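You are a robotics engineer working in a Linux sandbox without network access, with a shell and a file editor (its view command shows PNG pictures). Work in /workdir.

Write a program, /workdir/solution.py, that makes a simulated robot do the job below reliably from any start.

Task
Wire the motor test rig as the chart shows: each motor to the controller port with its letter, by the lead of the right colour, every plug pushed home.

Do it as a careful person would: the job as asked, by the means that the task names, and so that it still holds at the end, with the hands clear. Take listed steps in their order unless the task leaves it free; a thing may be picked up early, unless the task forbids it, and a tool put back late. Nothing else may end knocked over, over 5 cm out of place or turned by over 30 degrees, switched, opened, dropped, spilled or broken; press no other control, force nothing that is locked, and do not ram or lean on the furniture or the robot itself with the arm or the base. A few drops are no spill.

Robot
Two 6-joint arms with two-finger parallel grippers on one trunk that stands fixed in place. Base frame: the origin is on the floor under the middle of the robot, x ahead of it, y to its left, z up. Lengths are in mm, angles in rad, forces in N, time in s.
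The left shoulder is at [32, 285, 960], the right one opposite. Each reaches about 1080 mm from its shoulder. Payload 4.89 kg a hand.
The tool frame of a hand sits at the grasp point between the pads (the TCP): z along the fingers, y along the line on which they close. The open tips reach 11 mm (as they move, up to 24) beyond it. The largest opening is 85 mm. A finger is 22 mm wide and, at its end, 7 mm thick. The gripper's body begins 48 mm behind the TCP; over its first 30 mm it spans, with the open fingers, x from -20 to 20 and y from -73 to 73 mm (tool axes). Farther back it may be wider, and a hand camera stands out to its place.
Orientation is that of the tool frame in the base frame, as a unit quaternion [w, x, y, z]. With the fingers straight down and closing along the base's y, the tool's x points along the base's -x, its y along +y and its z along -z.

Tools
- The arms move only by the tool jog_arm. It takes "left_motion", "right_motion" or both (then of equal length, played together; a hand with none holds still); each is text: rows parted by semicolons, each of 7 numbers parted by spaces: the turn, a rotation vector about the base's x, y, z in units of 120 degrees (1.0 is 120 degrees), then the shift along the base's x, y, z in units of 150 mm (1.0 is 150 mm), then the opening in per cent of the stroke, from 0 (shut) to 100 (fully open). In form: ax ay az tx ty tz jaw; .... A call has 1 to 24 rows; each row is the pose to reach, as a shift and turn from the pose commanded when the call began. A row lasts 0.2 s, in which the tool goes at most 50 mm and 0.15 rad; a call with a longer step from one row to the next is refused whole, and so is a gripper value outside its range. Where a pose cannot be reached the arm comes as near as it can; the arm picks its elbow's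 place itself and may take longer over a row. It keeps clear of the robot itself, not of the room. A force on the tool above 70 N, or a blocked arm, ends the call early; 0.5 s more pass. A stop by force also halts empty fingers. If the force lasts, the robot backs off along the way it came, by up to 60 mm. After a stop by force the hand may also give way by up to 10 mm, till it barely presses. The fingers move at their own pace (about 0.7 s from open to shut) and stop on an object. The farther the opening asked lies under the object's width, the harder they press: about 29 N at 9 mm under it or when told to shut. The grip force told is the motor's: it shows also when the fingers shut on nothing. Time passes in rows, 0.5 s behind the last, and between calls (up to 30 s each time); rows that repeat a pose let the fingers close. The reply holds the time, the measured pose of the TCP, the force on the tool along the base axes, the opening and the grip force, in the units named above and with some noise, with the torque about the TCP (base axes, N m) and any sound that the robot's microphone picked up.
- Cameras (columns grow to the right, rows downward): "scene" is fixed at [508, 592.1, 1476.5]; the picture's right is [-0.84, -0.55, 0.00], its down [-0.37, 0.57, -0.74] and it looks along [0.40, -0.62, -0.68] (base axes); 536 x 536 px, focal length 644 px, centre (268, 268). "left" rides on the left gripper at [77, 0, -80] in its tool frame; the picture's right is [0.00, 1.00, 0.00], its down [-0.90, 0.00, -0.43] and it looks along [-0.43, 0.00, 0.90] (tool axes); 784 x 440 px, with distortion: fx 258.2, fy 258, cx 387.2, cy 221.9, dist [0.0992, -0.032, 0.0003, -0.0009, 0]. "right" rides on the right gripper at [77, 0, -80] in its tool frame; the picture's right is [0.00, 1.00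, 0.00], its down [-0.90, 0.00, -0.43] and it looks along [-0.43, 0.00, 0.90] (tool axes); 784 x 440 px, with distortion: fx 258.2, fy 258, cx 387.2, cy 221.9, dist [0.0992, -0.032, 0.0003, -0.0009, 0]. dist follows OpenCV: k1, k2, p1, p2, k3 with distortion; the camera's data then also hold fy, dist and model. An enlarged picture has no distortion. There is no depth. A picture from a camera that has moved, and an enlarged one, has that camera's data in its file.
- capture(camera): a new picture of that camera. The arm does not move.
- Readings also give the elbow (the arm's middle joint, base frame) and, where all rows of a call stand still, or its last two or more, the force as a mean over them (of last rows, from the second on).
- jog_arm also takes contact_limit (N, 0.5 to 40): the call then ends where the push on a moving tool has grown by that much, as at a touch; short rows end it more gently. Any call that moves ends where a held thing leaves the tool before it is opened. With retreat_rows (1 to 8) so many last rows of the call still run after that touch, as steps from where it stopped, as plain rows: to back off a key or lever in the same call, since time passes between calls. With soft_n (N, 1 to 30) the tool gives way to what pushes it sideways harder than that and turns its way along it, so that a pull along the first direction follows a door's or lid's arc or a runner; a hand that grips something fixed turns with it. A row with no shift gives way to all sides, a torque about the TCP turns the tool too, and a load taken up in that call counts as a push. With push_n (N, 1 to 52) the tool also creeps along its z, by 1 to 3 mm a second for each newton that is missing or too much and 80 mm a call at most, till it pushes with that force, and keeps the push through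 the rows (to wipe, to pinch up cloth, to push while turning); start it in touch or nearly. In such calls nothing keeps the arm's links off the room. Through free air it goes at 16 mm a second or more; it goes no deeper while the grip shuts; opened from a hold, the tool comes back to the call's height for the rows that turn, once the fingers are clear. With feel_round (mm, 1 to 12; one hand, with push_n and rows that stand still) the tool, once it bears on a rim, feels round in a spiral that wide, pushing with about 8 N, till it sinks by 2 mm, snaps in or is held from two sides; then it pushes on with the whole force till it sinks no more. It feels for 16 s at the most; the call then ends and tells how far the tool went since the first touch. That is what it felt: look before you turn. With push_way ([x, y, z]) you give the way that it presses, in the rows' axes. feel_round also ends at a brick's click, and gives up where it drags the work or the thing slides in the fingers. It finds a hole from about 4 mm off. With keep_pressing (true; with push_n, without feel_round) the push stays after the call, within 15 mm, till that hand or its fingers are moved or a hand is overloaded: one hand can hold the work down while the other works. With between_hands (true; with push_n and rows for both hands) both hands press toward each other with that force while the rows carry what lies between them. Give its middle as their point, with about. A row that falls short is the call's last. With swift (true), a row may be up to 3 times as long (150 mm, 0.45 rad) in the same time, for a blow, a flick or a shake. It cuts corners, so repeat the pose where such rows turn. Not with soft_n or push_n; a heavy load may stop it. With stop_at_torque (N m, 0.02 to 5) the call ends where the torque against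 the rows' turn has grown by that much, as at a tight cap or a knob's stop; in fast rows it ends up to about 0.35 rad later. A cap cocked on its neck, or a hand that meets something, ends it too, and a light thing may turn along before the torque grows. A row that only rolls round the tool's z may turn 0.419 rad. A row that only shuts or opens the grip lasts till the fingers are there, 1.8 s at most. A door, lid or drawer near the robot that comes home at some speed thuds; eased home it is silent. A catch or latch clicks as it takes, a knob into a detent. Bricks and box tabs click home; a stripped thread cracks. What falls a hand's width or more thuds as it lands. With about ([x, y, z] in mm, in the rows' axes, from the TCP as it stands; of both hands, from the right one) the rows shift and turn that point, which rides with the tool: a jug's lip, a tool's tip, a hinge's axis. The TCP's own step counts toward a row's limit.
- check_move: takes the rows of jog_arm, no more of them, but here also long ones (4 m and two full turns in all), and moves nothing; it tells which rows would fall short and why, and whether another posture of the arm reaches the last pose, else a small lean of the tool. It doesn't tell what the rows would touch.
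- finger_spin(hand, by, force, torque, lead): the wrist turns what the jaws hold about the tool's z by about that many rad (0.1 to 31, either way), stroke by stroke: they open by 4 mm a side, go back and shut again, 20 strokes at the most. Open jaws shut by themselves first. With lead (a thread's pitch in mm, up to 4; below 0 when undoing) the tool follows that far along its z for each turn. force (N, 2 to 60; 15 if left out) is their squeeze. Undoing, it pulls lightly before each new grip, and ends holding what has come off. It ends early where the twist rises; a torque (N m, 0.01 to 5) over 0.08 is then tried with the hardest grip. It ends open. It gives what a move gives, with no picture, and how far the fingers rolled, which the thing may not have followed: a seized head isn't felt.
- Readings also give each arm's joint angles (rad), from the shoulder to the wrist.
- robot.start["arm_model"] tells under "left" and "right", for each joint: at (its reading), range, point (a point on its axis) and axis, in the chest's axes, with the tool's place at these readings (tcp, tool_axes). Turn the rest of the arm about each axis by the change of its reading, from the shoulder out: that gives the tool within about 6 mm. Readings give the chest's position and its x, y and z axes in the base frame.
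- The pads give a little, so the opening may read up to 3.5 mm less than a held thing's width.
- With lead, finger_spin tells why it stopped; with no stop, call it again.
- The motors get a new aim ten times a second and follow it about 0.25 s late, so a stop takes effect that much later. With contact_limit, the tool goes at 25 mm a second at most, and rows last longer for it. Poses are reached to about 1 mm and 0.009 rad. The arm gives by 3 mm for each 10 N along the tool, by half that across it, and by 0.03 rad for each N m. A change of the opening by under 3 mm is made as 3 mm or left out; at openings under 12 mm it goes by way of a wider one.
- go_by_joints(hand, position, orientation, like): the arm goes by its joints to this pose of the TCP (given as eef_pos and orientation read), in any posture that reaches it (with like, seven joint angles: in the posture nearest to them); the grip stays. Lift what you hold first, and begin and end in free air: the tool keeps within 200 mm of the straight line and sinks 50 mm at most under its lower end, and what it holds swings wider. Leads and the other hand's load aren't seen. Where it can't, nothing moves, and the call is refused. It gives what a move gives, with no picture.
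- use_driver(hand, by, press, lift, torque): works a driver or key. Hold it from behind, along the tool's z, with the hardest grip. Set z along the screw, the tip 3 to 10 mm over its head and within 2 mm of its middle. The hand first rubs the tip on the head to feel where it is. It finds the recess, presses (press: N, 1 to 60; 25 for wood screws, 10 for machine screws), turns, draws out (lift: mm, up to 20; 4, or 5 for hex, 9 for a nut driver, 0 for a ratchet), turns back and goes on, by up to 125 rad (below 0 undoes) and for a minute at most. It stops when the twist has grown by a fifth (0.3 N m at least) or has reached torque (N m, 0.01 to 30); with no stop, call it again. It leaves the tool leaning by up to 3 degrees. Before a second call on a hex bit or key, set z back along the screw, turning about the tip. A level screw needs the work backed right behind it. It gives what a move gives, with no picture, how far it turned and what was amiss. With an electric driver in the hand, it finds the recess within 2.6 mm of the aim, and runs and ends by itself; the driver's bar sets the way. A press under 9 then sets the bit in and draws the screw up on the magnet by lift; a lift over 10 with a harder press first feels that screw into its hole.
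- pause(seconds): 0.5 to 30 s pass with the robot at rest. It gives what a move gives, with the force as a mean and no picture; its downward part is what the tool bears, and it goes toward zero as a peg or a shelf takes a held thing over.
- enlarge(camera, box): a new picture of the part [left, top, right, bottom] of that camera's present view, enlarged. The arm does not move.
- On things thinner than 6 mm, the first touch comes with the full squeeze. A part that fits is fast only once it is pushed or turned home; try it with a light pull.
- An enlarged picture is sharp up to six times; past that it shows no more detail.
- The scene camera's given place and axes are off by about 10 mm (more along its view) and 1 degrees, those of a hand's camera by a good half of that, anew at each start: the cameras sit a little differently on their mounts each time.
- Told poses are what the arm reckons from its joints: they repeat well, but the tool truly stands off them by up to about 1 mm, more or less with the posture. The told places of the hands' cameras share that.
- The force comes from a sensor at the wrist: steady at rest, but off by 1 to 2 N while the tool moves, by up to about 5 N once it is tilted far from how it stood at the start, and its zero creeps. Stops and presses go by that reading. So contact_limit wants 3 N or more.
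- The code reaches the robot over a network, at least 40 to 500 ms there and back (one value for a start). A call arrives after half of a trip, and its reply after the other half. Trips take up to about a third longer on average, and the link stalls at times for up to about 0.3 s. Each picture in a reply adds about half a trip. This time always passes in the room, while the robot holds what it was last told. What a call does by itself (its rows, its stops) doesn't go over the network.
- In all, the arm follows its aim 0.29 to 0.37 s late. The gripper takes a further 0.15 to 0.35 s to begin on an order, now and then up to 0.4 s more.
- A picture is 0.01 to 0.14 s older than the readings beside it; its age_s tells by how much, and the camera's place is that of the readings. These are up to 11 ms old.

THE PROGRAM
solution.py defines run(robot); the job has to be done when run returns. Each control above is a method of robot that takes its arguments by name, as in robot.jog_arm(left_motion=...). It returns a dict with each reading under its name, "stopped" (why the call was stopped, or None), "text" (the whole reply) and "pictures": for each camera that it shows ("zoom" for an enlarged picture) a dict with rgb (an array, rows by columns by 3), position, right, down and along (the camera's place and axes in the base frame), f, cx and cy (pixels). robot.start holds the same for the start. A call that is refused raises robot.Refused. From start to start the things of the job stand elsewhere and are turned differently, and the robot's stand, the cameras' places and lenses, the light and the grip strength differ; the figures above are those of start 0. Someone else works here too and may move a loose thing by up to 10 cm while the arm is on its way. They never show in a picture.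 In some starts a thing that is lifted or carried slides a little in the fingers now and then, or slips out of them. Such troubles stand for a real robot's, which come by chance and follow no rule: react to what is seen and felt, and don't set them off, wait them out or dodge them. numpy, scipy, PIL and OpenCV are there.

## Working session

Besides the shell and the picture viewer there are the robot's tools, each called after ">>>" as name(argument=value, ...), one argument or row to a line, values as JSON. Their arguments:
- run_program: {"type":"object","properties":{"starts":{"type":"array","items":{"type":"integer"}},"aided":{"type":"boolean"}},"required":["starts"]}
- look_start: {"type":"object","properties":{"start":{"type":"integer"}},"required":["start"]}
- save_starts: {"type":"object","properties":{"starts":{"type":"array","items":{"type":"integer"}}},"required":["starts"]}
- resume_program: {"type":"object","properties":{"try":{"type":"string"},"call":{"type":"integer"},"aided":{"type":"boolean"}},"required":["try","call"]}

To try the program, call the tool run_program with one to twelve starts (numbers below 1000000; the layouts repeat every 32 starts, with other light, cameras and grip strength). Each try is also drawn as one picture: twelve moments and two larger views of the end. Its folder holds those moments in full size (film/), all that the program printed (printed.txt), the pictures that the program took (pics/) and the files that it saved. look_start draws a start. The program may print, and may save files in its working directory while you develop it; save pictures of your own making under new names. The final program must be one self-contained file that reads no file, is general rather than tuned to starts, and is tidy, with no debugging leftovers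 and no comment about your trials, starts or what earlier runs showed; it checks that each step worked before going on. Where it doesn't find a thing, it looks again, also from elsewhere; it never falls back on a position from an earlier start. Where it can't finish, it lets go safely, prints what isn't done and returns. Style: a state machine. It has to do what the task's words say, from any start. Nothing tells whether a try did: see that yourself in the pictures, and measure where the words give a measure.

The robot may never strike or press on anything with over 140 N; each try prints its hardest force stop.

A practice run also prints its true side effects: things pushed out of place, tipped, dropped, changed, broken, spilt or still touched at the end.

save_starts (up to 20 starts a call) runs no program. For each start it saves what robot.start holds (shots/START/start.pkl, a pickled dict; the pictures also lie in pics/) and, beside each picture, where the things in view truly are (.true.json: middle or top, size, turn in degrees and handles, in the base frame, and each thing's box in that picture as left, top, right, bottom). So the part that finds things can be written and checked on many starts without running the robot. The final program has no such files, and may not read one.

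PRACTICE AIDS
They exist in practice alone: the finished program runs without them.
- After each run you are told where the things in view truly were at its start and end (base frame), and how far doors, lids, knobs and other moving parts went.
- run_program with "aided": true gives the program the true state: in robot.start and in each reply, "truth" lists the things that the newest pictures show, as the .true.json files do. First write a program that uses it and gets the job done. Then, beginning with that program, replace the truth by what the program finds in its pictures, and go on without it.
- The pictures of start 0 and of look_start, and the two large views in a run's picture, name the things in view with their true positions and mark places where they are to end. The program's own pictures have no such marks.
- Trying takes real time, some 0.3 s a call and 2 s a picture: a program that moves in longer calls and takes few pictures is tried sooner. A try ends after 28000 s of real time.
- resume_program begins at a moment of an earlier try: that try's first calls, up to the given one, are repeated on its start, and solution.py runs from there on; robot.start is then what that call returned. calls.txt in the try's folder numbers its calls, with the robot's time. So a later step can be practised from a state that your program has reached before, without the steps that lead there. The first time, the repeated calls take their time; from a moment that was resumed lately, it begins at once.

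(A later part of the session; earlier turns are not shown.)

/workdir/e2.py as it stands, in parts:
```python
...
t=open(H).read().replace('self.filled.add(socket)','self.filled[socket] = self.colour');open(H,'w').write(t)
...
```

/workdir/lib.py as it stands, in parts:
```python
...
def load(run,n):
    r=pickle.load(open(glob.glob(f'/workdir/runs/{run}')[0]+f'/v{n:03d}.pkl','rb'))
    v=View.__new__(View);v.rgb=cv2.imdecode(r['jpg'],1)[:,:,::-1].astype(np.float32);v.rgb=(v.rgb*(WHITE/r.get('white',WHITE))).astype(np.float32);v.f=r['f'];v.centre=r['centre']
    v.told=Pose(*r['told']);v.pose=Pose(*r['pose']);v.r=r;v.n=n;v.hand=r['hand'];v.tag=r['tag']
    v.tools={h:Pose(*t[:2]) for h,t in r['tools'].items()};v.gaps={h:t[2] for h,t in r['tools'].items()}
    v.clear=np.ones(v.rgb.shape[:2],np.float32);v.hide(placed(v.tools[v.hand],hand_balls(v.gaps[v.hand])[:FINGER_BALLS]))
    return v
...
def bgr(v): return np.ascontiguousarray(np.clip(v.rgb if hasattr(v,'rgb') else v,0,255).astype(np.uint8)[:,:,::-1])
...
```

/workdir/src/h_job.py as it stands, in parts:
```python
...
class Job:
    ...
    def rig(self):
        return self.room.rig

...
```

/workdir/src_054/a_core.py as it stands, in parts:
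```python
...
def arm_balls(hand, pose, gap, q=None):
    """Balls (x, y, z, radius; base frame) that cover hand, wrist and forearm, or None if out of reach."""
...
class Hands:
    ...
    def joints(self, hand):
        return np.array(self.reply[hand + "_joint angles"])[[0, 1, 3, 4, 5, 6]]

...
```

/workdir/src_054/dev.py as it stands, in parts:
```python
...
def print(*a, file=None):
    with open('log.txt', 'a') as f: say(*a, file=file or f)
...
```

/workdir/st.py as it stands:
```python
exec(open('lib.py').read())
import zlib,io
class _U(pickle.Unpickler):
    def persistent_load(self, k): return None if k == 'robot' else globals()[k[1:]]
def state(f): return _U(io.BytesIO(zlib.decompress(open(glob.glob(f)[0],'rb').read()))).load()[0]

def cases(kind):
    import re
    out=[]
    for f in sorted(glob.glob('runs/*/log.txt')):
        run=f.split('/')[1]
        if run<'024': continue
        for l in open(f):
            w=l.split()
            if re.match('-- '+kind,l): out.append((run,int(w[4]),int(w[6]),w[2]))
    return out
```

```bash
cd /workdir && python3 - <<'E'
import glob,re,numpy as np
rows=[]
for f in sorted(glob.glob('runs/05[345]*/log.txt')):
    if re.search('055_start(38|49|50|54|57|62|55|58)',f): continue
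    st=None;seq=[]
    for l in open(f):
        if l.startswith('-- '): st=l.split()[1];seq=[]
        m=re.match(r'pushed (\d+) (\{.*?\}) \[(.*?)\] \[(.*?)\] (.*)',l)
        if m:
            seq.append((int(m[1]),np.array(m[3].split(),float),np.array(m[4].split(),float)))
            if 'snap' in m[5]: rows.append((f[5:16],st,list(seq)))
for r in rows:
    s=r[2]
    if s[-1][0]>=38 or s[-1][1][2]<-1.2 or len(s)>4: print(r[0],r[1],' | '.join('%d: %s'%(a,b.round(1)) for a,b,c in s))
for st in('plug_motor','plug_port'):
    h=np.array([r[2][-1][1] for r in rows if r[1]==st]);print(st,len(h),h.mean(0),h.std(0),np.abs(h).max(0))
E
```

```text
053_start35 plug_motor 12: [0.5 0.6 6.3] | 22: [0.6 0.7 6.4] | 3: [0.6 0.6 6.3] | 10: [-0.  -1.2  3.9] | 12: [ 0.4 -1.3  3. ] | 22: [ 0.4 -1.2  2.9] | 30: [ 0.3 -1.2 -0.5]
053_start35 plug_motor 12: [-0.2  0.6  7.1] | 22: [-0.1  0.6  7.2] | 3: [-0.2  0.5  7.1] | 10: [-0.4 -0.6  3.6] | 12: [-0.1 -0.8  3.8] | 22: [ 0.1 -1.1 -0.1]
053_start39 plug_motor 12: [ 0.3 -0.5  6.1] | 22: [ 0.2 -0.5  6.1] | 3: [ 0.3 -0.5  6.1] | 10: [-1.1 -0.4  5.4] | 12: [-0.7 -0.2  4. ] | 22: [-0.5 -0.2  0. ]
053_start42 plug_motor 12: [0.4 0.5 7.3] | 22: [0.3 0.5 7.1] | 3: [0.4 0.4 7.2] | 10: [-0.4  0.5  6.4] | 12: [0.2 0.5 5.4] | 22: [-0.   0.2  4.2] | 30: [0.2 0.2 1.6]
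053_start42 plug_port 12: [ 0.3 -0.3  5.8] | 22: [ 0.3 -0.3  5.7] | 3: [ 0.4 -0.3  5.7] | 10: [-0.5 -0.2  3.5] | 12: [-0.4 -0.7  0.7]
053_start42 plug_motor 12: [-0.2  0.1  7.9] | 22: [-0.   0.2  7.8] | 3: [0.1 0.5 8.1] | 10: [0.4 0.6 5.7] | 12: [0.3 0.6 5.8] | 22: [0.3 0.6 3.1] | 30: [0.4 0.7 0.8]
053_start42 plug_port 12: [ 0.4 -0.3  7.8] | 22: [ 0.1 -0.3  7.5] | 3: [ 0.3 -0.2  7.5] | 10: [-1.  -0.7  5.1] | 12: [-0.8 -0.3  1.7]
053_start42 plug_motor 12: [0.6 0.5 6.5] | 22: [0.5 0.5 5.9] | 3: [0.5 0.4 5.8] | 10: [1.2 2.  5.5] | 12: [1.2 1.9 5.6] | 22: [1.2 1.9 5.5] | 3: [1.1 1.8 5.5] | 10: [0.8 2.2 5.9] | 12: [1.  2.  5.8] | 22: [1.2 2.1 4.6] | 30: [1.2 1.8 2.2] | 38: [1.1 1.6 1.9] | 1: [1.1 1.6 1.9] | 15: [ 0.1  1.  16.5] | 28: [ 0.4  0.5 14.9]
053_start43 plug_motor 12: [-0.   0.7  6.6] | 22: [-0.   0.7  6.5] | 3: [-0.1  0.7  6.6] | 10: [ 0.8 -1.3  2.6] | 12: [ 1.  -1.2 -0.5]
053_start43 plug_port 12: [-0.1  0.1  6.3] | 22: [-0.2  0.1  6. ] | 3: [-0.1  0.1  6.1] | 10: [-1.2  0.1  5.2] | 12: [-0.7 -0.   3.2] | 22: [-0.4  0.   0.6]
053_start44 plug_motor 12: [-0.3 -0.2  7.2] | 22: [0.6 0.  6.2] | 3: [ 0.7 -0.1  6.2] | 10: [-1.  -0.1  4.9] | 12: [-1.  -0.   4.8] | 22: [-1.  -0.1  4.8] | 30: [-1.3 -0.1  0.8]
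053_start44 plug_port 12: [0.8 0.6 7.1] | 22: [0.8 0.5 6.5] | 3: [0.7 0.6 7.4] | 10: [-1.4  0.6  4.5] | 12: [-0.8  0.2  4.5] | 22: [-0.9  0.2  4.3] | 30: [-0.4  0.5  0.4]
053_start44 plug_motor 12: [-0.5  0.5  7.5] | 22: [0.3 0.9 6. ] | 3: [0.1 0.8 6.5] | 10: [0.5 0.7 4.4] | 12: [0.7 0.6 4.4] | 22: [0.7 0.6 4.3] | 30: [1.1 0.8 0.4]
053_start44 plug_motor 12: [-0.6  0.1  7. ] | 22: [0.6 0.1 5.8] | 3: [-0.2  0.1  7. ] | 10: [1.  0.3 4.8] | 12: [ 1.1 -0.   4.7] | 22: [1.2 0.2 3.8] | 30: [1.2 0.1 0.4]
053_start44 plug_motor 12: [-0.1  0.3  7.4] | 22: [0.6 0.4 5.8] | 3: [0.8 0.4 4.9] | 10: [1.  0.5 3.6] | 12: [1.2 0.3 2.5] | 22: [1.2 0.2 0.5]
053_start44 plug_motor 12: [-0.   0.3  7.5] | 22: [0.6 0.3 6. ] | 3: [0.6 0.3 5.9] | 10: [ 1.  -0.1  4.5] | 12: [ 0.1 -0.2  4.6] | 22: [-0.  -0.1  4.5] | 30: [ 0.1 -0.   1.2]
053_start45 plug_motor 12: [ 0.6 -0.2  5.9] | 22: [ 0.7 -0.3  5.8] | 3: [ 0.6 -0.4  5.9] | 10: [-0.2 -0.4  4.1] | 12: [ 0.2 -0.4  3.4] | 22: [ 0.1 -0.3  3.2] | 30: [ 0.2 -0.4 -0.5]
053_start45 plug_port 12: [0.3 0.4 5.6] | 22: [0.2 0.1 5.4] | 3: [0.5 0.2 5.3] | 10: [-0.6  0.   3.3] | 12: [-0.5  0.1  3.2] | 22: [-0.4  0.3 -0.2]
053_start45 plug_port 12: [0.8 0.  7.5] | 22: [0.9 0.  7.4] | 3: [ 1.  -0.   7.5] | 10: [-0.4 -0.   5.1] | 12: [-0.2  0.2  4.9] | 22: [-0.5  0.3  2.3] | 30: [-0.2  0.1  0.1]
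053_start45 plug_port 12: [0.6 0.3 5.9] | 22: [0.3 0.3 5.5] | 3: [0.4 0.3 5.5] | 10: [-0.1 -0.4  5.1] | 12: [-0.2 -0.2  5.3] | 22: [-0.3 -0.4  1.7] | 30: [ 0.2 -0.1 -0.3]
053_start52 plug_port 12: [0.5 0.  5.5] | 22: [ 0.3 -0.   5.2] | 3: [ 0.3 -0.   5.3] | 10: [-0.4 -0.2  1.6] | 12: [-0.5 -0.1  0. ]
053_start52 plug_motor 12: [ 0.3 -0.1  6.2] | 22: [ 0.2 -0.2  5.4] | 3: [ 0.2 -0.2  5.4] | 10: [-0.6 -0.2  5.4] | 12: [-0.3 -0.4  5.3] | 22: [ 0.  -0.3  2.5] | 30: [-0.1 -0.3 -0.3]
053_start52 plug_port 12: [ 0.2 -0.   6.2] | 22: [ 0.1 -0.1  6.1] | 3: [ 0.2 -0.1  6.1] | 10: [-0.4 -0.4  4.8] | 12: [-0.4 -0.1  4.7] | 22: [-0.5 -0.1  1.9] | 30: [-0.3 -0.2  0.3]
053_start52 plug_port 12: [0.2 0.1 5.8] | 22: [0.1 0.1 5.6] | 3: [-0.3  0.1  3.1] | 10: [-1.   0.3  2.8] | 12: [-0.8  0.2  2.2] | 22: [-1.   0.3 -0.1]
053_start52 plug_port 12: [0.3 0.1 6.5] | 22: [0.2 0.1 6.4] | 3: [0.3 0.  6.5] | 10: [-0.4 -0.2  4.5] | 12: [-0.4 -0.2  4.4] | 22: [-0.2  0.1  0.7]
053_start52 plug_motor 12: [ 0.  -0.3  7.6] | 22: [ 0.  -0.1  7.5] | 3: [ 0.  -0.   7.5] | 10: [-0.2  0.6  4.3] | 12: [-0.   0.3  3. ] | 22: [0.  0.2 0.5]
053_start55 plug_port 12: [ 0.2 -0.   6.4] | 22: [ 0.1 -0.1  6.3] | 3: [ 0.2 -0.   6.4] | 10: [-0.5 -0.1  2.5] | 12: [-0.6  0.2  2.4] | 22: [-0.3  0.2  0.4]
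053_start55 plug_motor 12: [-0.2 -0.2  8. ] | 22: [-0.2 -0.1  8.1] | 3: [-0.  -0.1  8.1] | 10: [0.4 0.5 4.9] | 12: [0.3 0.5 4.7] | 22: [0.6 0.4 1.1]
053_start55 plug_motor 12: [0.7 0.1 5.9] | 22: [0.4 0.2 5.4] | 3: [0.5 0.1 5.5] | 10: [-0.2 -0.6  4.8] | 12: [ 0.3 -0.3  3.6] | 22: [ 0.4 -0.4  3.6] | 30: [ 0.3 -0.6 -0.4]
053_start56 plug_motor 12: [ 0.1 -0.6  7.9] | 22: [ 0.2 -0.5  7.8] | 3: [ 0.1 -0.6  7.8] | 10: [-1.  -0.6  4.3] | 12: [-0.4 -0.7  2.5]
053_start56 plug_port 12: [ 0.3 -0.6  6.3] | 22: [ 0.2 -0.5  6.2] | 3: [ 0.3 -0.5  6.3] | 10: [-0.2 -0.6  4.1] | 12: [ 0.1 -0.4  4.1] | 22: [ 0.1 -0.6  3. ] | 30: [ 0.2 -0.4 -0.4]
053_start56 plug_port 12: [ 0.2 -0.4  6.8] | 22: [-0.1 -0.4  6.1] | 3: [-0.1 -0.4  6.1] | 10: [-1.  -0.4  5.5] | 12: [-0.6 -0.4  5.1] | 22: [-1.  -0.5  3.7] | 30: [-0.8 -0.3  0.4]
053_start58 plug_port 12: [0.1 0.4 6. ] | 22: [0.2 0.6 5.2] | 3: [0.3 0.5 5.3] | 10: [0.1 0.6 4.1] | 12: [0.  0.3 4. ] | 22: [-0.   0.2  1.4] | 30: [ 0.3  0.4 -0. ]
053_start58 plug_port 12: [0.4 0.4 6.4] | 22: [0.2 0.5 6. ] | 3: [-0.3  0.5  3.8] | 10: [-0.3  0.6  3.4] | 12: [-0.3  0.5  3.4] | 22: [-0.   0.3  0.3]
053_start60 plug_motor 12: [0.2 0.7 6.9] | 22: [0.2 0.8 6.8] | 3: [0.3 0.8 6.9] | 10: [-2.2  1.2  5.9] | 12: [-1.6  1.2  4.8] | 22: [-1.7  1.2  2.3] | 30: [-1.6  1.   0.9]
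053_start60 plug_port 12: [ 0.6 -0.3  8.2] | 22: [ 0.4 -0.3  8.1] | 3: [ 0.6 -0.3  8.1] | 10: [-1.2 -0.1  4.8] | 12: [-1.2  0.1  1.7]
053_start60 plug_motor 12: [0.  0.6 6. ] | 22: [-0.1  0.6  5.8] | 3: [-0.1  0.6  5.8] | 10: [-0.5  0.6  5.8] | 12: [-0.1  0.7  4.1] | 22: [0.  0.6 1.9]
053_start63 plug_port 12: [ 0.4 -0.1  6.3] | 22: [0.1 0.  6. ] | 3: [0.  0.1 5.4] | 10: [-0.3  0.   3.5] | 12: [-0.4 -0.   2.4] | 22: [-0.3 -0.2  0.5]
054_start32 plug_port 12: [ 0.2 -0.1  6.2] | 22: [-0.1 -0.2  6. ] | 3: [-0.3 -0.1  5.7] | 10: [-1.5  0.1  3.2] | 12: [-1.4 -0.2  3.3] | 22: [-1.4 -0.2 -0. ]
054_start32 plug_port 12: [ 0.5 -0.5  6.8] | 22: [ 0.5 -0.5  6.7] | 3: [ 0.6 -0.5  6.8] | 10: [-1.9 -0.4  4.2] | 12: [-1.3 -0.3  4.2] | 22: [-1.2 -0.6  0. ]
054_start32 plug_motor 12: [ 0.3 -0.   6.1] | 22: [ 0.3 -0.2  5.5] | 3: [ 0.3 -0.1  5.5] | 10: [-0.6 -0.2  4.3] | 12: [-0.2 -0.1  3.2] | 22: [-0.1 -0.3 -0.3]
054_start32 plug_port 12: [-0.2 -0.3  6.5] | 22: [-0.2 -0.2  6.5] | 3: [-0.2 -0.2  6.5] | 10: [-2.9 -0.1  3.9] | 12: [-3.  -0.2  3.8] | 22: [-2.8 -0.2  0.5]
054_start32 plug_motor 12: [0.3 0.3 6.3] | 22: [0.1 0.5 5.4] | 3: [0.  0.4 5.5] | 10: [-0.9  0.4  5.5] | 12: [-0.2  0.4  4.4] | 22: [-0.1  0.5  1.3]
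054_start33 plug_port 12: [ 0.2 -0.   5.6] | 22: [ 0.2 -0.1  5.6] | 3: [0.2 0.  5.6] | 10: [-0.4 -1.5  3.5] | 12: [-0.1 -1.4  3.5] | 22: [ 0.5 -1.5 -0. ]
054_start33 plug_motor 12: [0.2 0.3 6.8] | 22: [0.2 0.3 6.8] | 3: [0.1 0.3 6.7] | 10: [-0.8  0.1  4.7] | 12: [-0.3  0.2  1.9] | 22: [-0.1  0.   0.6]
054_start33 plug_motor 12: [0.3 0.9 7. ] | 22: [0.4 0.9 7. ] | 3: [0.5 0.9 6.9] | 10: [-0.2 -0.9  4. ] | 12: [-0.3 -1.   3.4] | 22: [ 0.1 -0.9 -0.2]
054_start33 plug_motor 12: [0.5 0.4 6.4] | 22: [0.4 0.5 6.3] | 3: [-0.2  0.4  2.4] | 10: [-0.5  0.3  2. ] | 12: [-0.2  0.3  2. ] | 22: [-0.3  0.4  0.1]
054_start33 plug_port 12: [ 0.1 -0.1  6.6] | 22: [-0.1 -0.1  6.3] | 3: [-0.2  0.   6.2] | 10: [ 0.1 -0.5  4.3] | 12: [ 0.3 -0.5  4.1] | 22: [ 0.7 -0.6  1.3] | 30: [ 1.  -0.6 -0.6]
054_start33 plug_motor 12: [0.2 0.  5.7] | 22: [-0.   0.   5.3] | 3: [-0.1  0.   5.4] | 10: [-1.1 -1.   4.4] | 12: [-0.4 -0.9  3.9] | 22: [-0.3 -0.8  0.6]
054_start33 plug_port 12: [ 0.2 -0.2  6.5] | 22: [ 0.2 -0.2  6.5] | 3: [ 0.2 -0.2  6.6] | 10: [-2.4  0.   4.7] | 12: [-2.4 -0.3  4.6] | 22: [-2.2 -0.4  0.5]
054_start38 plug_motor 12: [0.7 0.1 6. ] | 22: [0.5 0.2 5.6] | 3: [ 0.5 -0.   5.6] | 10: [ 0.1 -0.9  4.6] | 12: [ 0.4 -0.8  2.5] | 22: [ 0.4 -0.4  0.3]
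054_start38 plug_motor 12: [ 0.8 -0.4  4.1] | 22: [ 0.8 -0.3  4.2] | 30: [ 0.7 -0.5 -1.2]
054_start40 plug_motor 12: [ 0.2 -0.2  6.7] | 22: [ 0.1 -0.1  6.7] | 3: [ 0.2 -0.2  6.8] | 10: [1.  1.  5.4] | 12: [1.3 1.2 4.2] | 22: [1.5 0.9 1.2]
054_start40 plug_port 12: [0.9 0.2 5.5] | 22: [0.7 0.2 5.3] | 3: [0.8 0.2 5.4] | 10: [-1.9  0.3  3.7] | 12: [-1.2  0.2  3.8] | 22: [-1.3  0.2  3.6] | 30: [-0.7 -0.  -0.8]
054_start40 plug_port 12: [-0.3 -0.2  5.2] | 22: [-0.5 -0.2  5. ] | 30: [-0.6 -0.1  5. ] | 38: [-0.1 -0.  -0.4]
054_start46 plug_port 12: [ 0.5 -0.   6.3] | 22: [ 0.4 -0.1  6.1] | 3: [ 0.1 -0.   5.8] | 10: [-1.2  1.4  4.5] | 12: [-1.3  1.3  4.4] | 22: [-0.9  1.2  1.5] | 30: [-0.9  1.1  0.2]
054_start46 plug_port 12: [0.2 0.3 6.7] | 22: [0.1 0.3 6.7] | 3: [0.2 0.3 6.8] | 10: [-1.   1.2  5.2] | 12: [-0.8  1.   5.1] | 22: [-0.8  1.1  5. ] | 30: [-0.5  1.   4.9] | 38: [ 0.3  0.9 -1.4]
054_start48 plug_motor 12: [0.6 0.8 6.7] | 22: [0.2 0.7 6.1] | 3: [0.2 0.7 6.2] | 10: [0.2 0.9 5.3] | 12: [0.1 0.9 5.4] | 22: [0.1 0.7 2.3] | 30: [0.3 0.6 0.6]
054_start48 plug_motor 12: [-0.6 -0.1  7.6] | 22: [-0.5  0.   7.5] | 3: [-0.5 -0.   7.5] | 10: [0.3 1.3 4. ] | 12: [0.2 1.2 1.1]
054_start48 plug_port 12: [0.1 0.3 6.5] | 22: [-0.1  0.4  6.4] | 3: [-0.1  0.4  6.5] | 10: [-0.6  0.2  4.4] | 12: [-0.5  0.2  3.9] | 22: [-0.8  0.4  0.5]
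054_start49 plug_motor 12: [0.9 1.4 6.8] | 22: [0.4 1.2 5.7] | 3: [0.4 1.2 5.7] | 10: [0.1 1.3 4. ] | 12: [0.4 1.1 4.1] | 22: [0.5 1.1 4. ] | 30: [0.5 1.2 0.4]
054_start49 plug_port 12: [0.6 0.  6.4] | 22: [0.4 0.  6.2] | 3: [0.2 0.1 6. ] | 10: [-1.3  0.5  4.7] | 12: [-0.9  0.6  4.6] | 22: [-1.1  0.5  1.2]
054_start50 plug_motor 12: [0.8 0.9 6. ] | 22: [0.5 0.9 5.5] | 3: [0.4 0.9 5.5] | 10: [-0.5  0.8  4.7] | 12: [-0.1  1.   3.8] | 22: [0.2 0.7 0.4]
054_start50 plug_port 12: [ 0.3 -0.2  7. ] | 22: [ 0.3 -0.3  7.1] | 3: [ 0.5 -0.3  7.2] | 10: [-1.3 -0.6  4.1] | 12: [-1.  -0.6  0.8]
054_start50 plug_port 12: [ 0.1 -0.4  5.8] | 22: [-0.  -0.3  5.7] | 3: [ 0.  -0.3  5.8] | 10: [-0.7 -0.5  3.5] | 12: [-0.6 -0.5  3.2] | 22: [-0.7 -0.2  0.4]
054_start54 plug_port 12: [ 0.4 -0.1  6. ] | 22: [ 0.2 -0.2  6. ] | 3: [ 0.3 -0.2  6. ] | 10: [-1.4 -0.1  4.6] | 12: [-1.2 -0.2  4.5] | 22: [-1.4  0.2  0.2]
054_start57 plug_motor 12: [0.6 0.4 6.3] | 22: [0.6 0.4 6.2] | 3: [0.6 0.4 6.4] | 10: [-0.3  0.4  4.9] | 12: [-0.3  0.3  4.9] | 22: [-0.2  0.5  4.8] | 30: [-0.3  0.4  5. ] | 38: [-0.   0.4 -0.5]
054_start57 plug_port 12: [ 0.2 -0.2  6.6] | 22: [ 0.1 -0.2  6.6] | 3: [ 0.1 -0.2  6.5] | 10: [-1.  -0.3  4.7] | 12: [-0.7 -0.2  2.3] | 22: [-0.8 -0.2  0.5]
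054_start57 plug_motor 12: [-0.1 -0.2  6.8] | 22: [-0.  -0.1  6.7] | 3: [-0.1 -0.   6.8] | 10: [-0.5  0.8  3.8] | 12: [-0.2  0.8  3.7] | 22: [-0.   0.6 -0.1]
054_start57 plug_motor 12: [0.1 1.  6.8] | 22: [-0.1  0.9  5.7] | 3: [-0.   0.9  5.7] | 10: [-1.1  1.5  4.3] | 12: [-1.1  1.4  4.2] | 22: [-1.1  1.4  4.1] | 30: [-0.9  1.2  0.2]
054_start57 plug_port 12: [0.1 0.5 6.5] | 22: [-0.2  0.5  6.1] | 3: [-0.1  0.6  6.2] | 10: [-0.9  0.4  3.2] | 12: [-0.8  0.6  0.3]
054_start61 plug_motor 12: [0.9 0.3 6. ] | 22: [0.9 0.4 5.9] | 3: [0.8 0.4 5.9] | 10: [-1.4  0.1  5.2] | 12: [-0.6  0.3  3.2] | 22: [-0.5  0.2 -0.6]
054_start61 plug_motor 12: [-0.  -0.5  6.6] | 22: [-0.  -0.5  6.6] | 3: [-0.1 -0.5  6.6] | 10: [-0.4 -0.2  4.3] | 12: [-0.   0.2  0.8]
054_start61 plug_port 12: [0.  0.4 5.8] | 22: [-0.1  0.4  5.6] | 3: [-0.2  0.5  5. ] | 10: [-2.2 -0.3  2. ] | 12: [-2.1 -0.5  2.1] | 22: [-1.6 -0.4 -0.2]
054_start62 plug_motor 12: [ 0.5 -0.4  6.1] | 22: [ 0.6 -0.4  6.2] | 3: [ 0.5 -0.5  6.1] | 10: [-1.1 -0.2  5.7] | 12: [-0.6 -0.3  5.2] | 22: [-0.2 -0.4  2. ] | 30: [ 0.1 -0.6 -0.4]
054_start62 plug_motor 12: [0.4 1.  7. ] | 22: [0.1 1.2 6.2] | 3: [0.1 1.  6.2] | 10: [-0.2  2.   4.3] | 12: [-0.   2.2  4.5] | 22: [-0.   2.4  4.4] | 30: [0.1 2.2 0.5]
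054_start62 plug_port 12: [-0.1 -0.2  6.9] | 22: [-0.1 -0.1  6.8] | 3: [ 0.1 -0.2  7. ] | 10: [-0.8  0.2  3.8] | 12: [-0.7  0.2  3.8] | 22: [-0.6  0.2  0. ]
055_start42 plug_motor 12: [-0.9 -0.1  7.1] | 22: [-0.8  0.   7.1] | 3: [-0.9  0.1  7.1] | 10: [-0.1  1.4  4.4] | 12: [-0.1  1.2  4.3] | 22: [0.2 1.1 0.4]
055_start42 plug_port 12: [ 0.3 -0.3  6.9] | 22: [ 0.3 -0.3  6.9] | 3: [ 0.4 -0.4  7. ] | 10: [-0.9 -0.5  5.8] | 12: [-1.1 -0.4  3.6] | 22: [-1.  -0.3  0.6]
055_start42 plug_motor 12: [0.6 0.5 6.4] | 22: [0.4 0.6 5.4] | 3: [0.4 0.5 5.4] | 10: [-0.1  0.4  4.3] | 12: [0.5 0.7 4.2] | 22: [0.1 0.3 1.6]
055_start42 plug_port 12: [-0.2  0.2  6.1] | 22: [-0.2  0.1  5.9] | 3: [-0.2  0.1  6.1] | 10: [-1.3 -0.5  3.6] | 12: [-1.5 -0.4  3.7] | 22: [-1.2 -0.4  0.2]
055_start48 plug_motor 12: [0.9 0.2 6.7] | 22: [0.8 0.2 6.7] | 3: [0.9 0.2 6.7] | 10: [-0.8  0.2  6.4] | 12: [-0.5  0.2  5.7] | 22: [0.2 0.3 2.1] | 30: [0.1 0.1 0.3]
055_start48 plug_port 12: [ 0.4 -0.1  6.9] | 22: [ 0.4 -0.1  6.9] | 3: [ 0.5 -0.1  6.9] | 10: [-5.1  0.8  5. ] | 12: [-5.3  0.9  5. ] | 22: [-5.1  0.7 -0.2]
055_start61 plug_motor 12: [0.4 0.4 6.4] | 22: [0.4 0.5 6.3] | 3: [0.4 0.3 6.3] | 10: [-0.1  0.9  3.7] | 12: [0.3 0.8 0.8]
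055_start61 plug_port 12: [-0.2  0.3  5.8] | 22: [-0.4  0.2  5.7] | 3: [-0.4  0.3  5.8] | 10: [-1.   0.3  3.1] | 12: [-1.   0.4  3.1] | 22: [-0.9  0.4 -0.2]
plug_motor 134 [0.25962687 0.27574627 0.55      ] [0.48177286 0.58874693 1.51345853] [ 1.58  2.21 14.87]
plug_port 134 [-0.20977612  0.06022388  0.25574627] [0.72938889 0.36971442 0.65970977] [5.1  1.5  3.17]
```

```bash
cd /workdir && for s in "38 blue" "49 yellow" "50 green"; do set -- $s; echo "== $s"; awk -v c=$2 '/^-- /{on=($3==c)} on' runs/055_start$1/log.txt | grep -v "^plug fit\|^close\|^rig\|^pushed\|^slide\|^gap" | cut -c1-130 | head -44; done
```

```text
== 38 blue
== 49 yellow
-- pick_cord yellow call 229 pic 65 t 387.2
touch 2.8616039917100125 lean 0.0 [ 120.21 -427.17    2.  ]
-- dip_end yellow call 236 pic 66 t 397.1
-- lift_lead yellow call 240 pic 66 t 405.8
-- unhook yellow call 241 pic 66 t 408.4
-- take_first yellow call 251 pic 70 t 423.8
plug p=[ -4.81  -6.2  -41.83] tilt=11.2 nose=[-0.08 -0.18 -0.98] wide_az=-104.1
-- let_hang yellow call 263 pic 73 t 443.5
-- pinch_second yellow call 266 pic 73 t 450.8
plug p=[ -4.74 -10.2    7.58] tilt=5.9 nose=[ 0.08 -0.06 -0.99] wide_az=4.6
-- plug_motor yellow call 279 pic 76 t 476.7
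FAULT right 0.0
-- take_second yellow call 295 pic 78 t 507.6
SETBACK yellow ['take_second', 'check_hold'] Setback('something slipped in the right fingers')
-- recover yellow call 296 pic 78 t 507.6
-- find_loose yellow call 304 pic 78 t 521.2
places [ -66. -154.   13.] [-24. -96. 167.] [ 17. -79. 145.] [ -35. -104.  242.] [-37. -36.   8.] [ -92. -130.  264.]
plug p=[ 2.95 -2.68 -7.07] tilt=39.0 nose=[-0.49 -0.39 -0.78] wide_az=175.4
loose [ -50.67 -132.42   54.49] [-0.37 -0.21 -0.91] p=[571.85  95.54 753.97] tilt=39.0 nose=[-0.49 -0.39 -0.78] wide_az=175.4 p=[5
-- offer_loose yellow call 319 pic 83 t 549.1
-- take_second yellow call 323 pic 83 t 557.5
plug p=[ 3.06 -2.94  1.22] tilt=4.6 nose=[-0.05 -0.06 -1.  ] wide_az=126.9
-- plug_port yellow call 335 pic 86 t 580.4
SETBACK yellow ['plug_port', 'check_rig'] Setback("the rig's sockets are not to be seen")
-- recover yellow call 342 pic 89 t 586.0
-- plug_port yellow call 345 pic 89 t 588.3
SETBACK yellow ['plug_port', 'push_home'] Setback('the yellow plug did not snap home')
-- recover yellow call 364 pic 92 t 612.1
-- find_loose yellow call 372 pic 92 t 621.3
places [-218.   67.   35.] [-212.   46.   74.]
SETBACK yellow ['find_loose'] Setback('could not find the loose yellow plug')
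-- recover yellow call 393 pic 101 t 653.2
-- find_loose yellow call 399 pic 101 t 660.7
places [-218.   67.   35.] [ -69. -160.  -27.] [-212.   46.   74.]
SETBACK yellow ['find_loose'] Setback('could not find the loose yellow plug')
-- recover yellow call 427 pic 114 t 705.3
-- find_loose yellow call 433 pic 114 t 712.7
places [-218.   67.   39.] [-212.   46.   74.] [ -69. -160.  -22.]
SETBACK yellow ['find_loose'] Setback('could not find the loose yellow plug')
-- recover yellow call 462 pic 127 t 758.6
-- find_loose yellow call 468 pic 127 t 765.3
places [-215.   73.   30.] [-212.   46.   74.] [ -69. -160.  -27.]
plug p=[  6.42  20.48 -38.58] tilt=34.6 nose=[-0.    0.57 -0.82] wide_az=110.3
loose [-211.51   69.79   52.55] [-0.17  0.   -0.99] p=[489.46 376.52 740.06] tilt=34.6 nose=[-0.    0.57 -0.82] wide_az=110.3 p=[4
== 50 green
-- pick_cord green call 29 pic 14 t 54.7
touch 3.631571259208158 lean 0.0 [ 150.87 -315.2     2.  ]
-- lift_lead green call 36 pic 15 t 66.9
-- unhook green call 37 pic 15 t 71.0
  aloft red 199 23 0 0
-- take_first green call 41 pic 17 t 78.2
plug p=[ -0.18 -13.73 -15.95] tilt=11.2 nose=[-0.12 -0.15 -0.98] wide_az=-103.5
-- let_hang green call 53 pic 20 t 99.4
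FAULT left 18.0
-- pinch_second green call 59 pic 20 t 113.2
plug p=[ -0.7  -2.  -14. ] tilt=6.1 nose=[-0.03  0.1  -0.99] wide_az=31.9
swing (60, array([0, 0, 0]))
plug p=[-0.62  0.02  0.44] tilt=6.8 nose=[-0.12 -0.01 -0.99] wide_az=89.8
-- plug_motor green call 78 pic 25 t 152.6
SETBACK green ['plug_motor', 'push_home'] Setback('the green plug did not snap home')
-- recover green call 96 pic 27 t 179.6
lay [ 174.99 -170.23  286.45] [  14.74 -368.58   31.45] 29.762972
-- find_rig green call 110 pic 27 t 212.1
-- measure_rig green call 112 pic 28 t 215.9
-- clear_rig green call 128 pic 35 t 248.2
pinned []
-- choose_lead green call 133 pic 37 t 259.2
lead 252 False []
-- pick_cord green call 135 pic 38 t 262.5
touch 3.5388447270076995 lean 8.537736462515939e-07 [  60.52 -306.62    2.  ]
-- lift_lead green call 143 pic 39 t 278.7
-- unhook green call 145 pic 39 t 288.5
  aloft red 165 23 0 0
-- take_first green call 149 pic 41 t 295.7
plug p=[  0.02  37.17 -50.79] tilt=40.8 nose=[-0.62  0.2  -0.76] wide_az=-35.7
swing (45, array([-50,   0,   0]))
plug p=[-0.39 -1.42  0.4 ] tilt=42.3 nose=[-0.61 -0.28 -0.74] wide_az=5.5
-- let_hang green call 173 pic 47 t 342.6
-- pinch_second green call 176 pic 47 t 349.9
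plug p=[-12.65 -17.56  11.7 ] tilt=46.0 nose=[-0.5  -0.52 -0.69] wide_az=-15.9
-- plug_motor green call 191 pic 51 t 381.9
-- take_second green call 204 pic 53 t 409.7
plug p=[-0.49 -0.81  0.6 ] tilt=11.8 nose=[-0.09 -0.18 -0.98] wide_az=-10.7
-- plug_port green call 216 pic 56 t 432.8
-- choose_lead green call 231 pic 58 t 461.0
lead 213 False []
```

```bash
cd /workdir && for f in runs/055_start{38,49,50,54,57,62,55,58}/log.txt; do grep -H -A1 "^-- lift_lead" $f | grep -B1 FAULT | head -1; done; for f in runs/055_start{38,49,50,54,57,62,55,58}/log.txt; do n=$(grep -n -A1 "^-- lift_lead" $f | grep FAULT | head -1 | cut -d- -f1); [ -n "$n" ] && { echo "== $f"; tail -n +$n $f | grep -v "^close\|^rig\|^pushed\|^slide\|^gap" | cut -c1-120 | head -26; }; done
```

```text
runs/055_start50/log.txt:-- lift_lead yellow call 240 pic 60 t 475.4
runs/055_start54/log.txt:-- lift_lead green call 36 pic 15 t 79.8
== runs/055_start50/log.txt
FAULT right 0.0
-- unhook yellow call 243 pic 60 t 484.0
  aloft red 167 21 0 1
-- take_first yellow call 247 pic 62 t 491.2
SETBACK yellow ['take_first', 'take_hanging', 'move', 'go', 'play', 'check_hold'] Setback('something slipped in the righ
-- recover yellow call 249 pic 62 t 493.7
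-- choose_lead yellow call 257 pic 62 t 508.6
SETBACK yellow ['choose_lead', 'find_lead'] Setback('could not find the yellow lead')
-- recover yellow call 282 pic 74 t 550.7
-- choose_lead yellow call 288 pic 74 t 559.8
SETBACK yellow ['choose_lead', 'find_lead'] Setback('could not find the yellow lead')
-- recover yellow call 311 pic 85 t 600.3
-- choose_lead yellow call 317 pic 85 t 609.4
SETBACK yellow ['choose_lead', 'find_lead'] Setback('could not find the yellow lead')
-- recover yellow call 342 pic 97 t 653.1
-- choose_lead yellow call 348 pic 97 t 662.2
SETBACK yellow ['choose_lead', 'find_lead'] Setback('could not find the yellow lead')
-- recover yellow call 371 pic 108 t 702.7
-- choose_lead yellow call 377 pic 108 t 711.9
SETBACK yellow ['choose_lead', 'find_lead'] Setback('could not find the yellow lead')
-- recover yellow call 402 pic 120 t 755.5
-- choose_lead yellow call 408 pic 120 t 764.2
SETBACK yellow ['choose_lead', 'find_lead'] Setback('could not find the yellow lead')
-- recover yellow call 433 pic 132 t 808.1
-- give_up yellow call 435 pic 132 t 810.6
-- choose_lead yellow call 437 pic 132 t 815.0
== runs/055_start54/log.txt
FAULT right 0.0
-- unhook green call 39 pic 15 t 90.5
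-- take_first green call 43 pic 17 t 98.7
SETBACK green ['take_first', 'take_hanging', 'move', 'go', 'play', 'check_hold'] Setback('something slipped in the right
-- recover green call 46 pic 17 t 102.1
-- find_rig green call 54 pic 17 t 121.0
-- measure_rig green call 56 pic 18 t 124.5
-- clear_rig green call 72 pic 25 t 163.5
pinned []
-- choose_lead green call 77 pic 27 t 176.0
lead 175 False []
-- pick_cord green call 81 pic 29 t 183.2
touch 4.806694362386224 lean 0.0 [  27.36 -320.52    2.  ]
-- lift_lead green call 88 pic 30 t 198.9
-- unhook green call 90 pic 30 t 206.6
-- take_first green call 94 pic 32 t 214.9
plug fit 0.0 None
plug fit 0.0 None
plug fit 0.0 None
plug fit 0.0 None
plug fit 0.0 None
plug fit 0.0 None
plug fit 0.0 None
SETBACK green ['take_first', 'take_hanging', 'sight_plug'] Setback('could not find the green plug')
-- recover green call 109 pic 37 t 245.1
-- lift_lead green call 113 pic 37 t 253.6
```

```bash
cd /workdir && cat pv.py; ls runs/055_start50/peek* | head -20 | xargs -n1 basename | tr '\n' ' '; ls runs/055_start54/peek* | head | xargs -n1 basename| tr '\n' ' '; python3 - <<'E'
exec(open('lib.py').read())
ims=[bgr(load('055_start50',n)) for n in (63,64,65)]+[bgr(load('055_start54',n)) for n in (27,28,32)]
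ims=[cv2.resize(i,(640,360)) for i in ims]
cv2.imwrite('v/a.jpg',np.vstack([np.hstack(ims[:3]),np.hstack(ims[3:])]))
E
```

```text
import sys
exec(open('lib.py').read())
run=sys.argv[1];ns=[int(x) for x in sys.argv[4:]]
A=[load(run,n) for n in ns]
mont([bgr(v) for v in A],int(sys.argv[2]),int(sys.argv[3]),labels=[f'{v.n} {v.tag}' for v in A])
peek_096_fail.jpg peek_110_recover.jpg peek_231_plug_port.jpg peek_249_fail.jpg peek_257_recover.jpg peek_282_fail.jpg peek_288_recover.jpg peek_311_fail.jpg peek_317_recover.jpg peek_342_fail.jpg peek_348_recover.jpg peek_371_fail.jpg peek_377_recover.jpg peek_402_fail.jpg peek_408_recover.jpg peek_433_fail.jpg peek_435_recover.jpg peek_493_fail.jpg peek_501_recover.jpg peek_519_find_loose.jpg peek_046_fail.jpg peek_054_recover.jpg peek_109_fail.jpg peek_113_recover.jpg peek_133_fail.jpg peek_137_recover.jpg peek_157_fail.jpg peek_170_recover.jpg peek_225_fail.jpg peek_229_recover.jpg 
```

View /workdir/v/a.jpg

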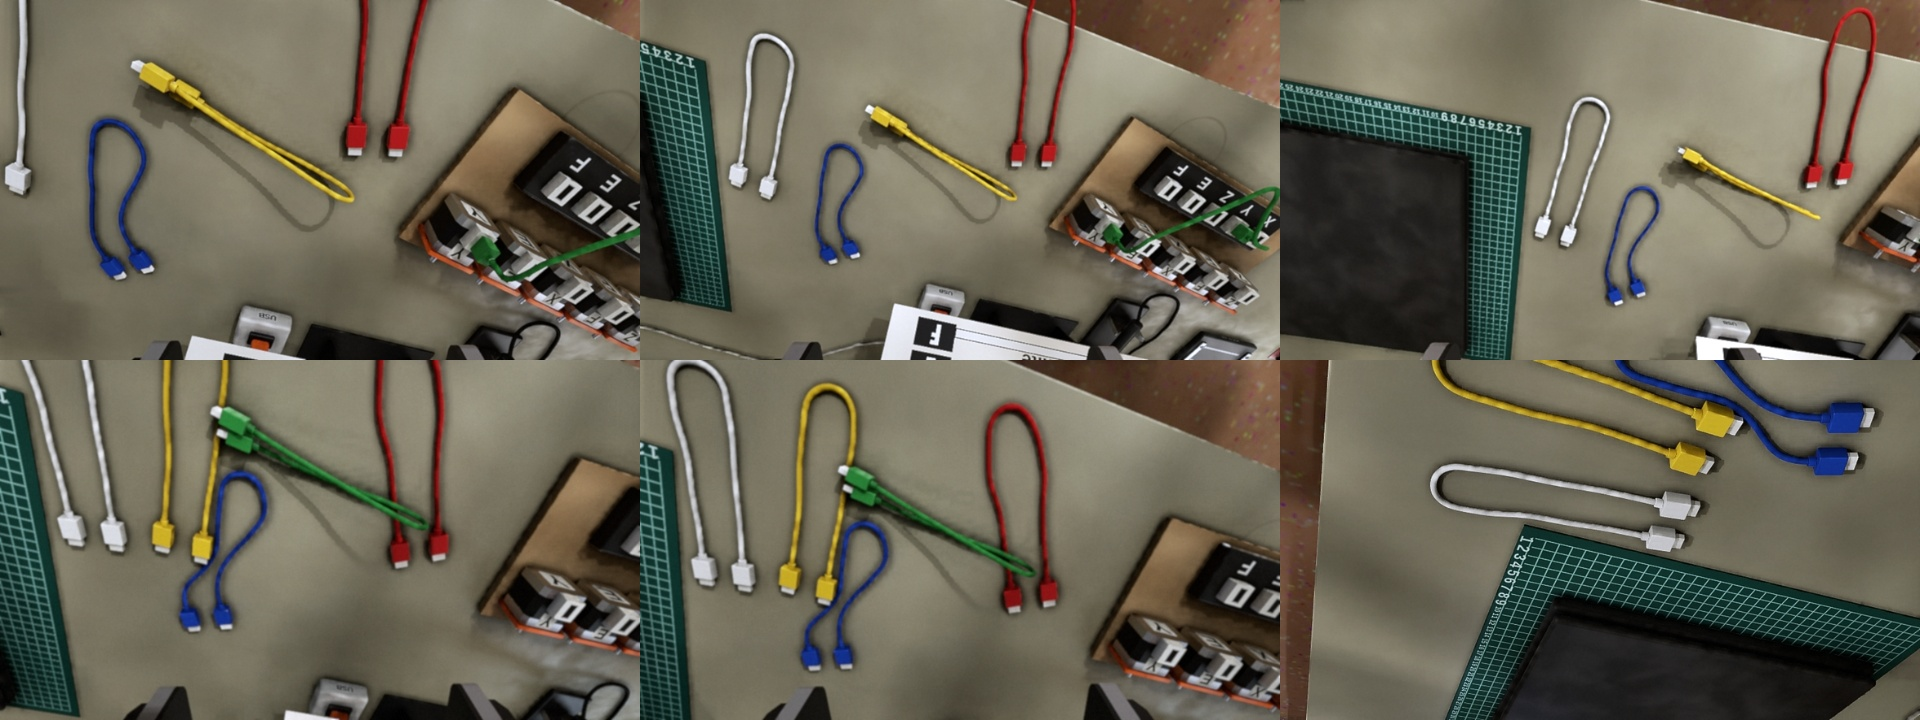

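```bash
cd /workdir && cat > k44.py <<'E'
exec(open('st.py').read())
out=[]
for f in sorted(glob.glob('runs/05[345]_start*/state_*_take_second.bin')):
    j=state(f);h=j.hands
    b=arm_balls('right',h.aim['right'],15,h.joints('right'))
    k=(b[:,2]-b[:,3]).argmin()
    out.append((b[k,2]-b[k,3]-j.rig.p[2],b[k,0]-j.rig.p[0],k))
out=np.array(out);print(len(out),np.percentile(out[:,0],[0,1,10,50,100]));print(out[out[:,0].argsort()[:5]])
E
python3 k44.py; python3 - <<'E'
import json,glob
f=sorted(glob.glob('/workdir/shots/*/pics/*scene.true.json')+glob.glob('/workdir/shots/*/*scene*.true.json'))
print(len(f));t=json.load(open(f[0]));print([x['name'] for x in (t['things'] if isinstance(t,dict) else t)])
E
```

```text
200 [ 13.26  13.49  37.21  42.06 109.72]
[[  13.26 -120.24   33.  ]
 [  13.26 -120.24   33.  ]
 [  13.49 -125.49   33.  ]
 [  14.32 -124.78   33.  ]
 [  15.45 -126.85   33.  ]]
32
['red lead', 'red plug', 'red plug', 'green lead', 'green plug', 'green plug', 'blue lead', 'blue plug', 'blue plug', 'yellow lead', 'yellow plug', 'yellow plug', 'white lead', 'white plug', 'white plug', 'motor test rig']
```

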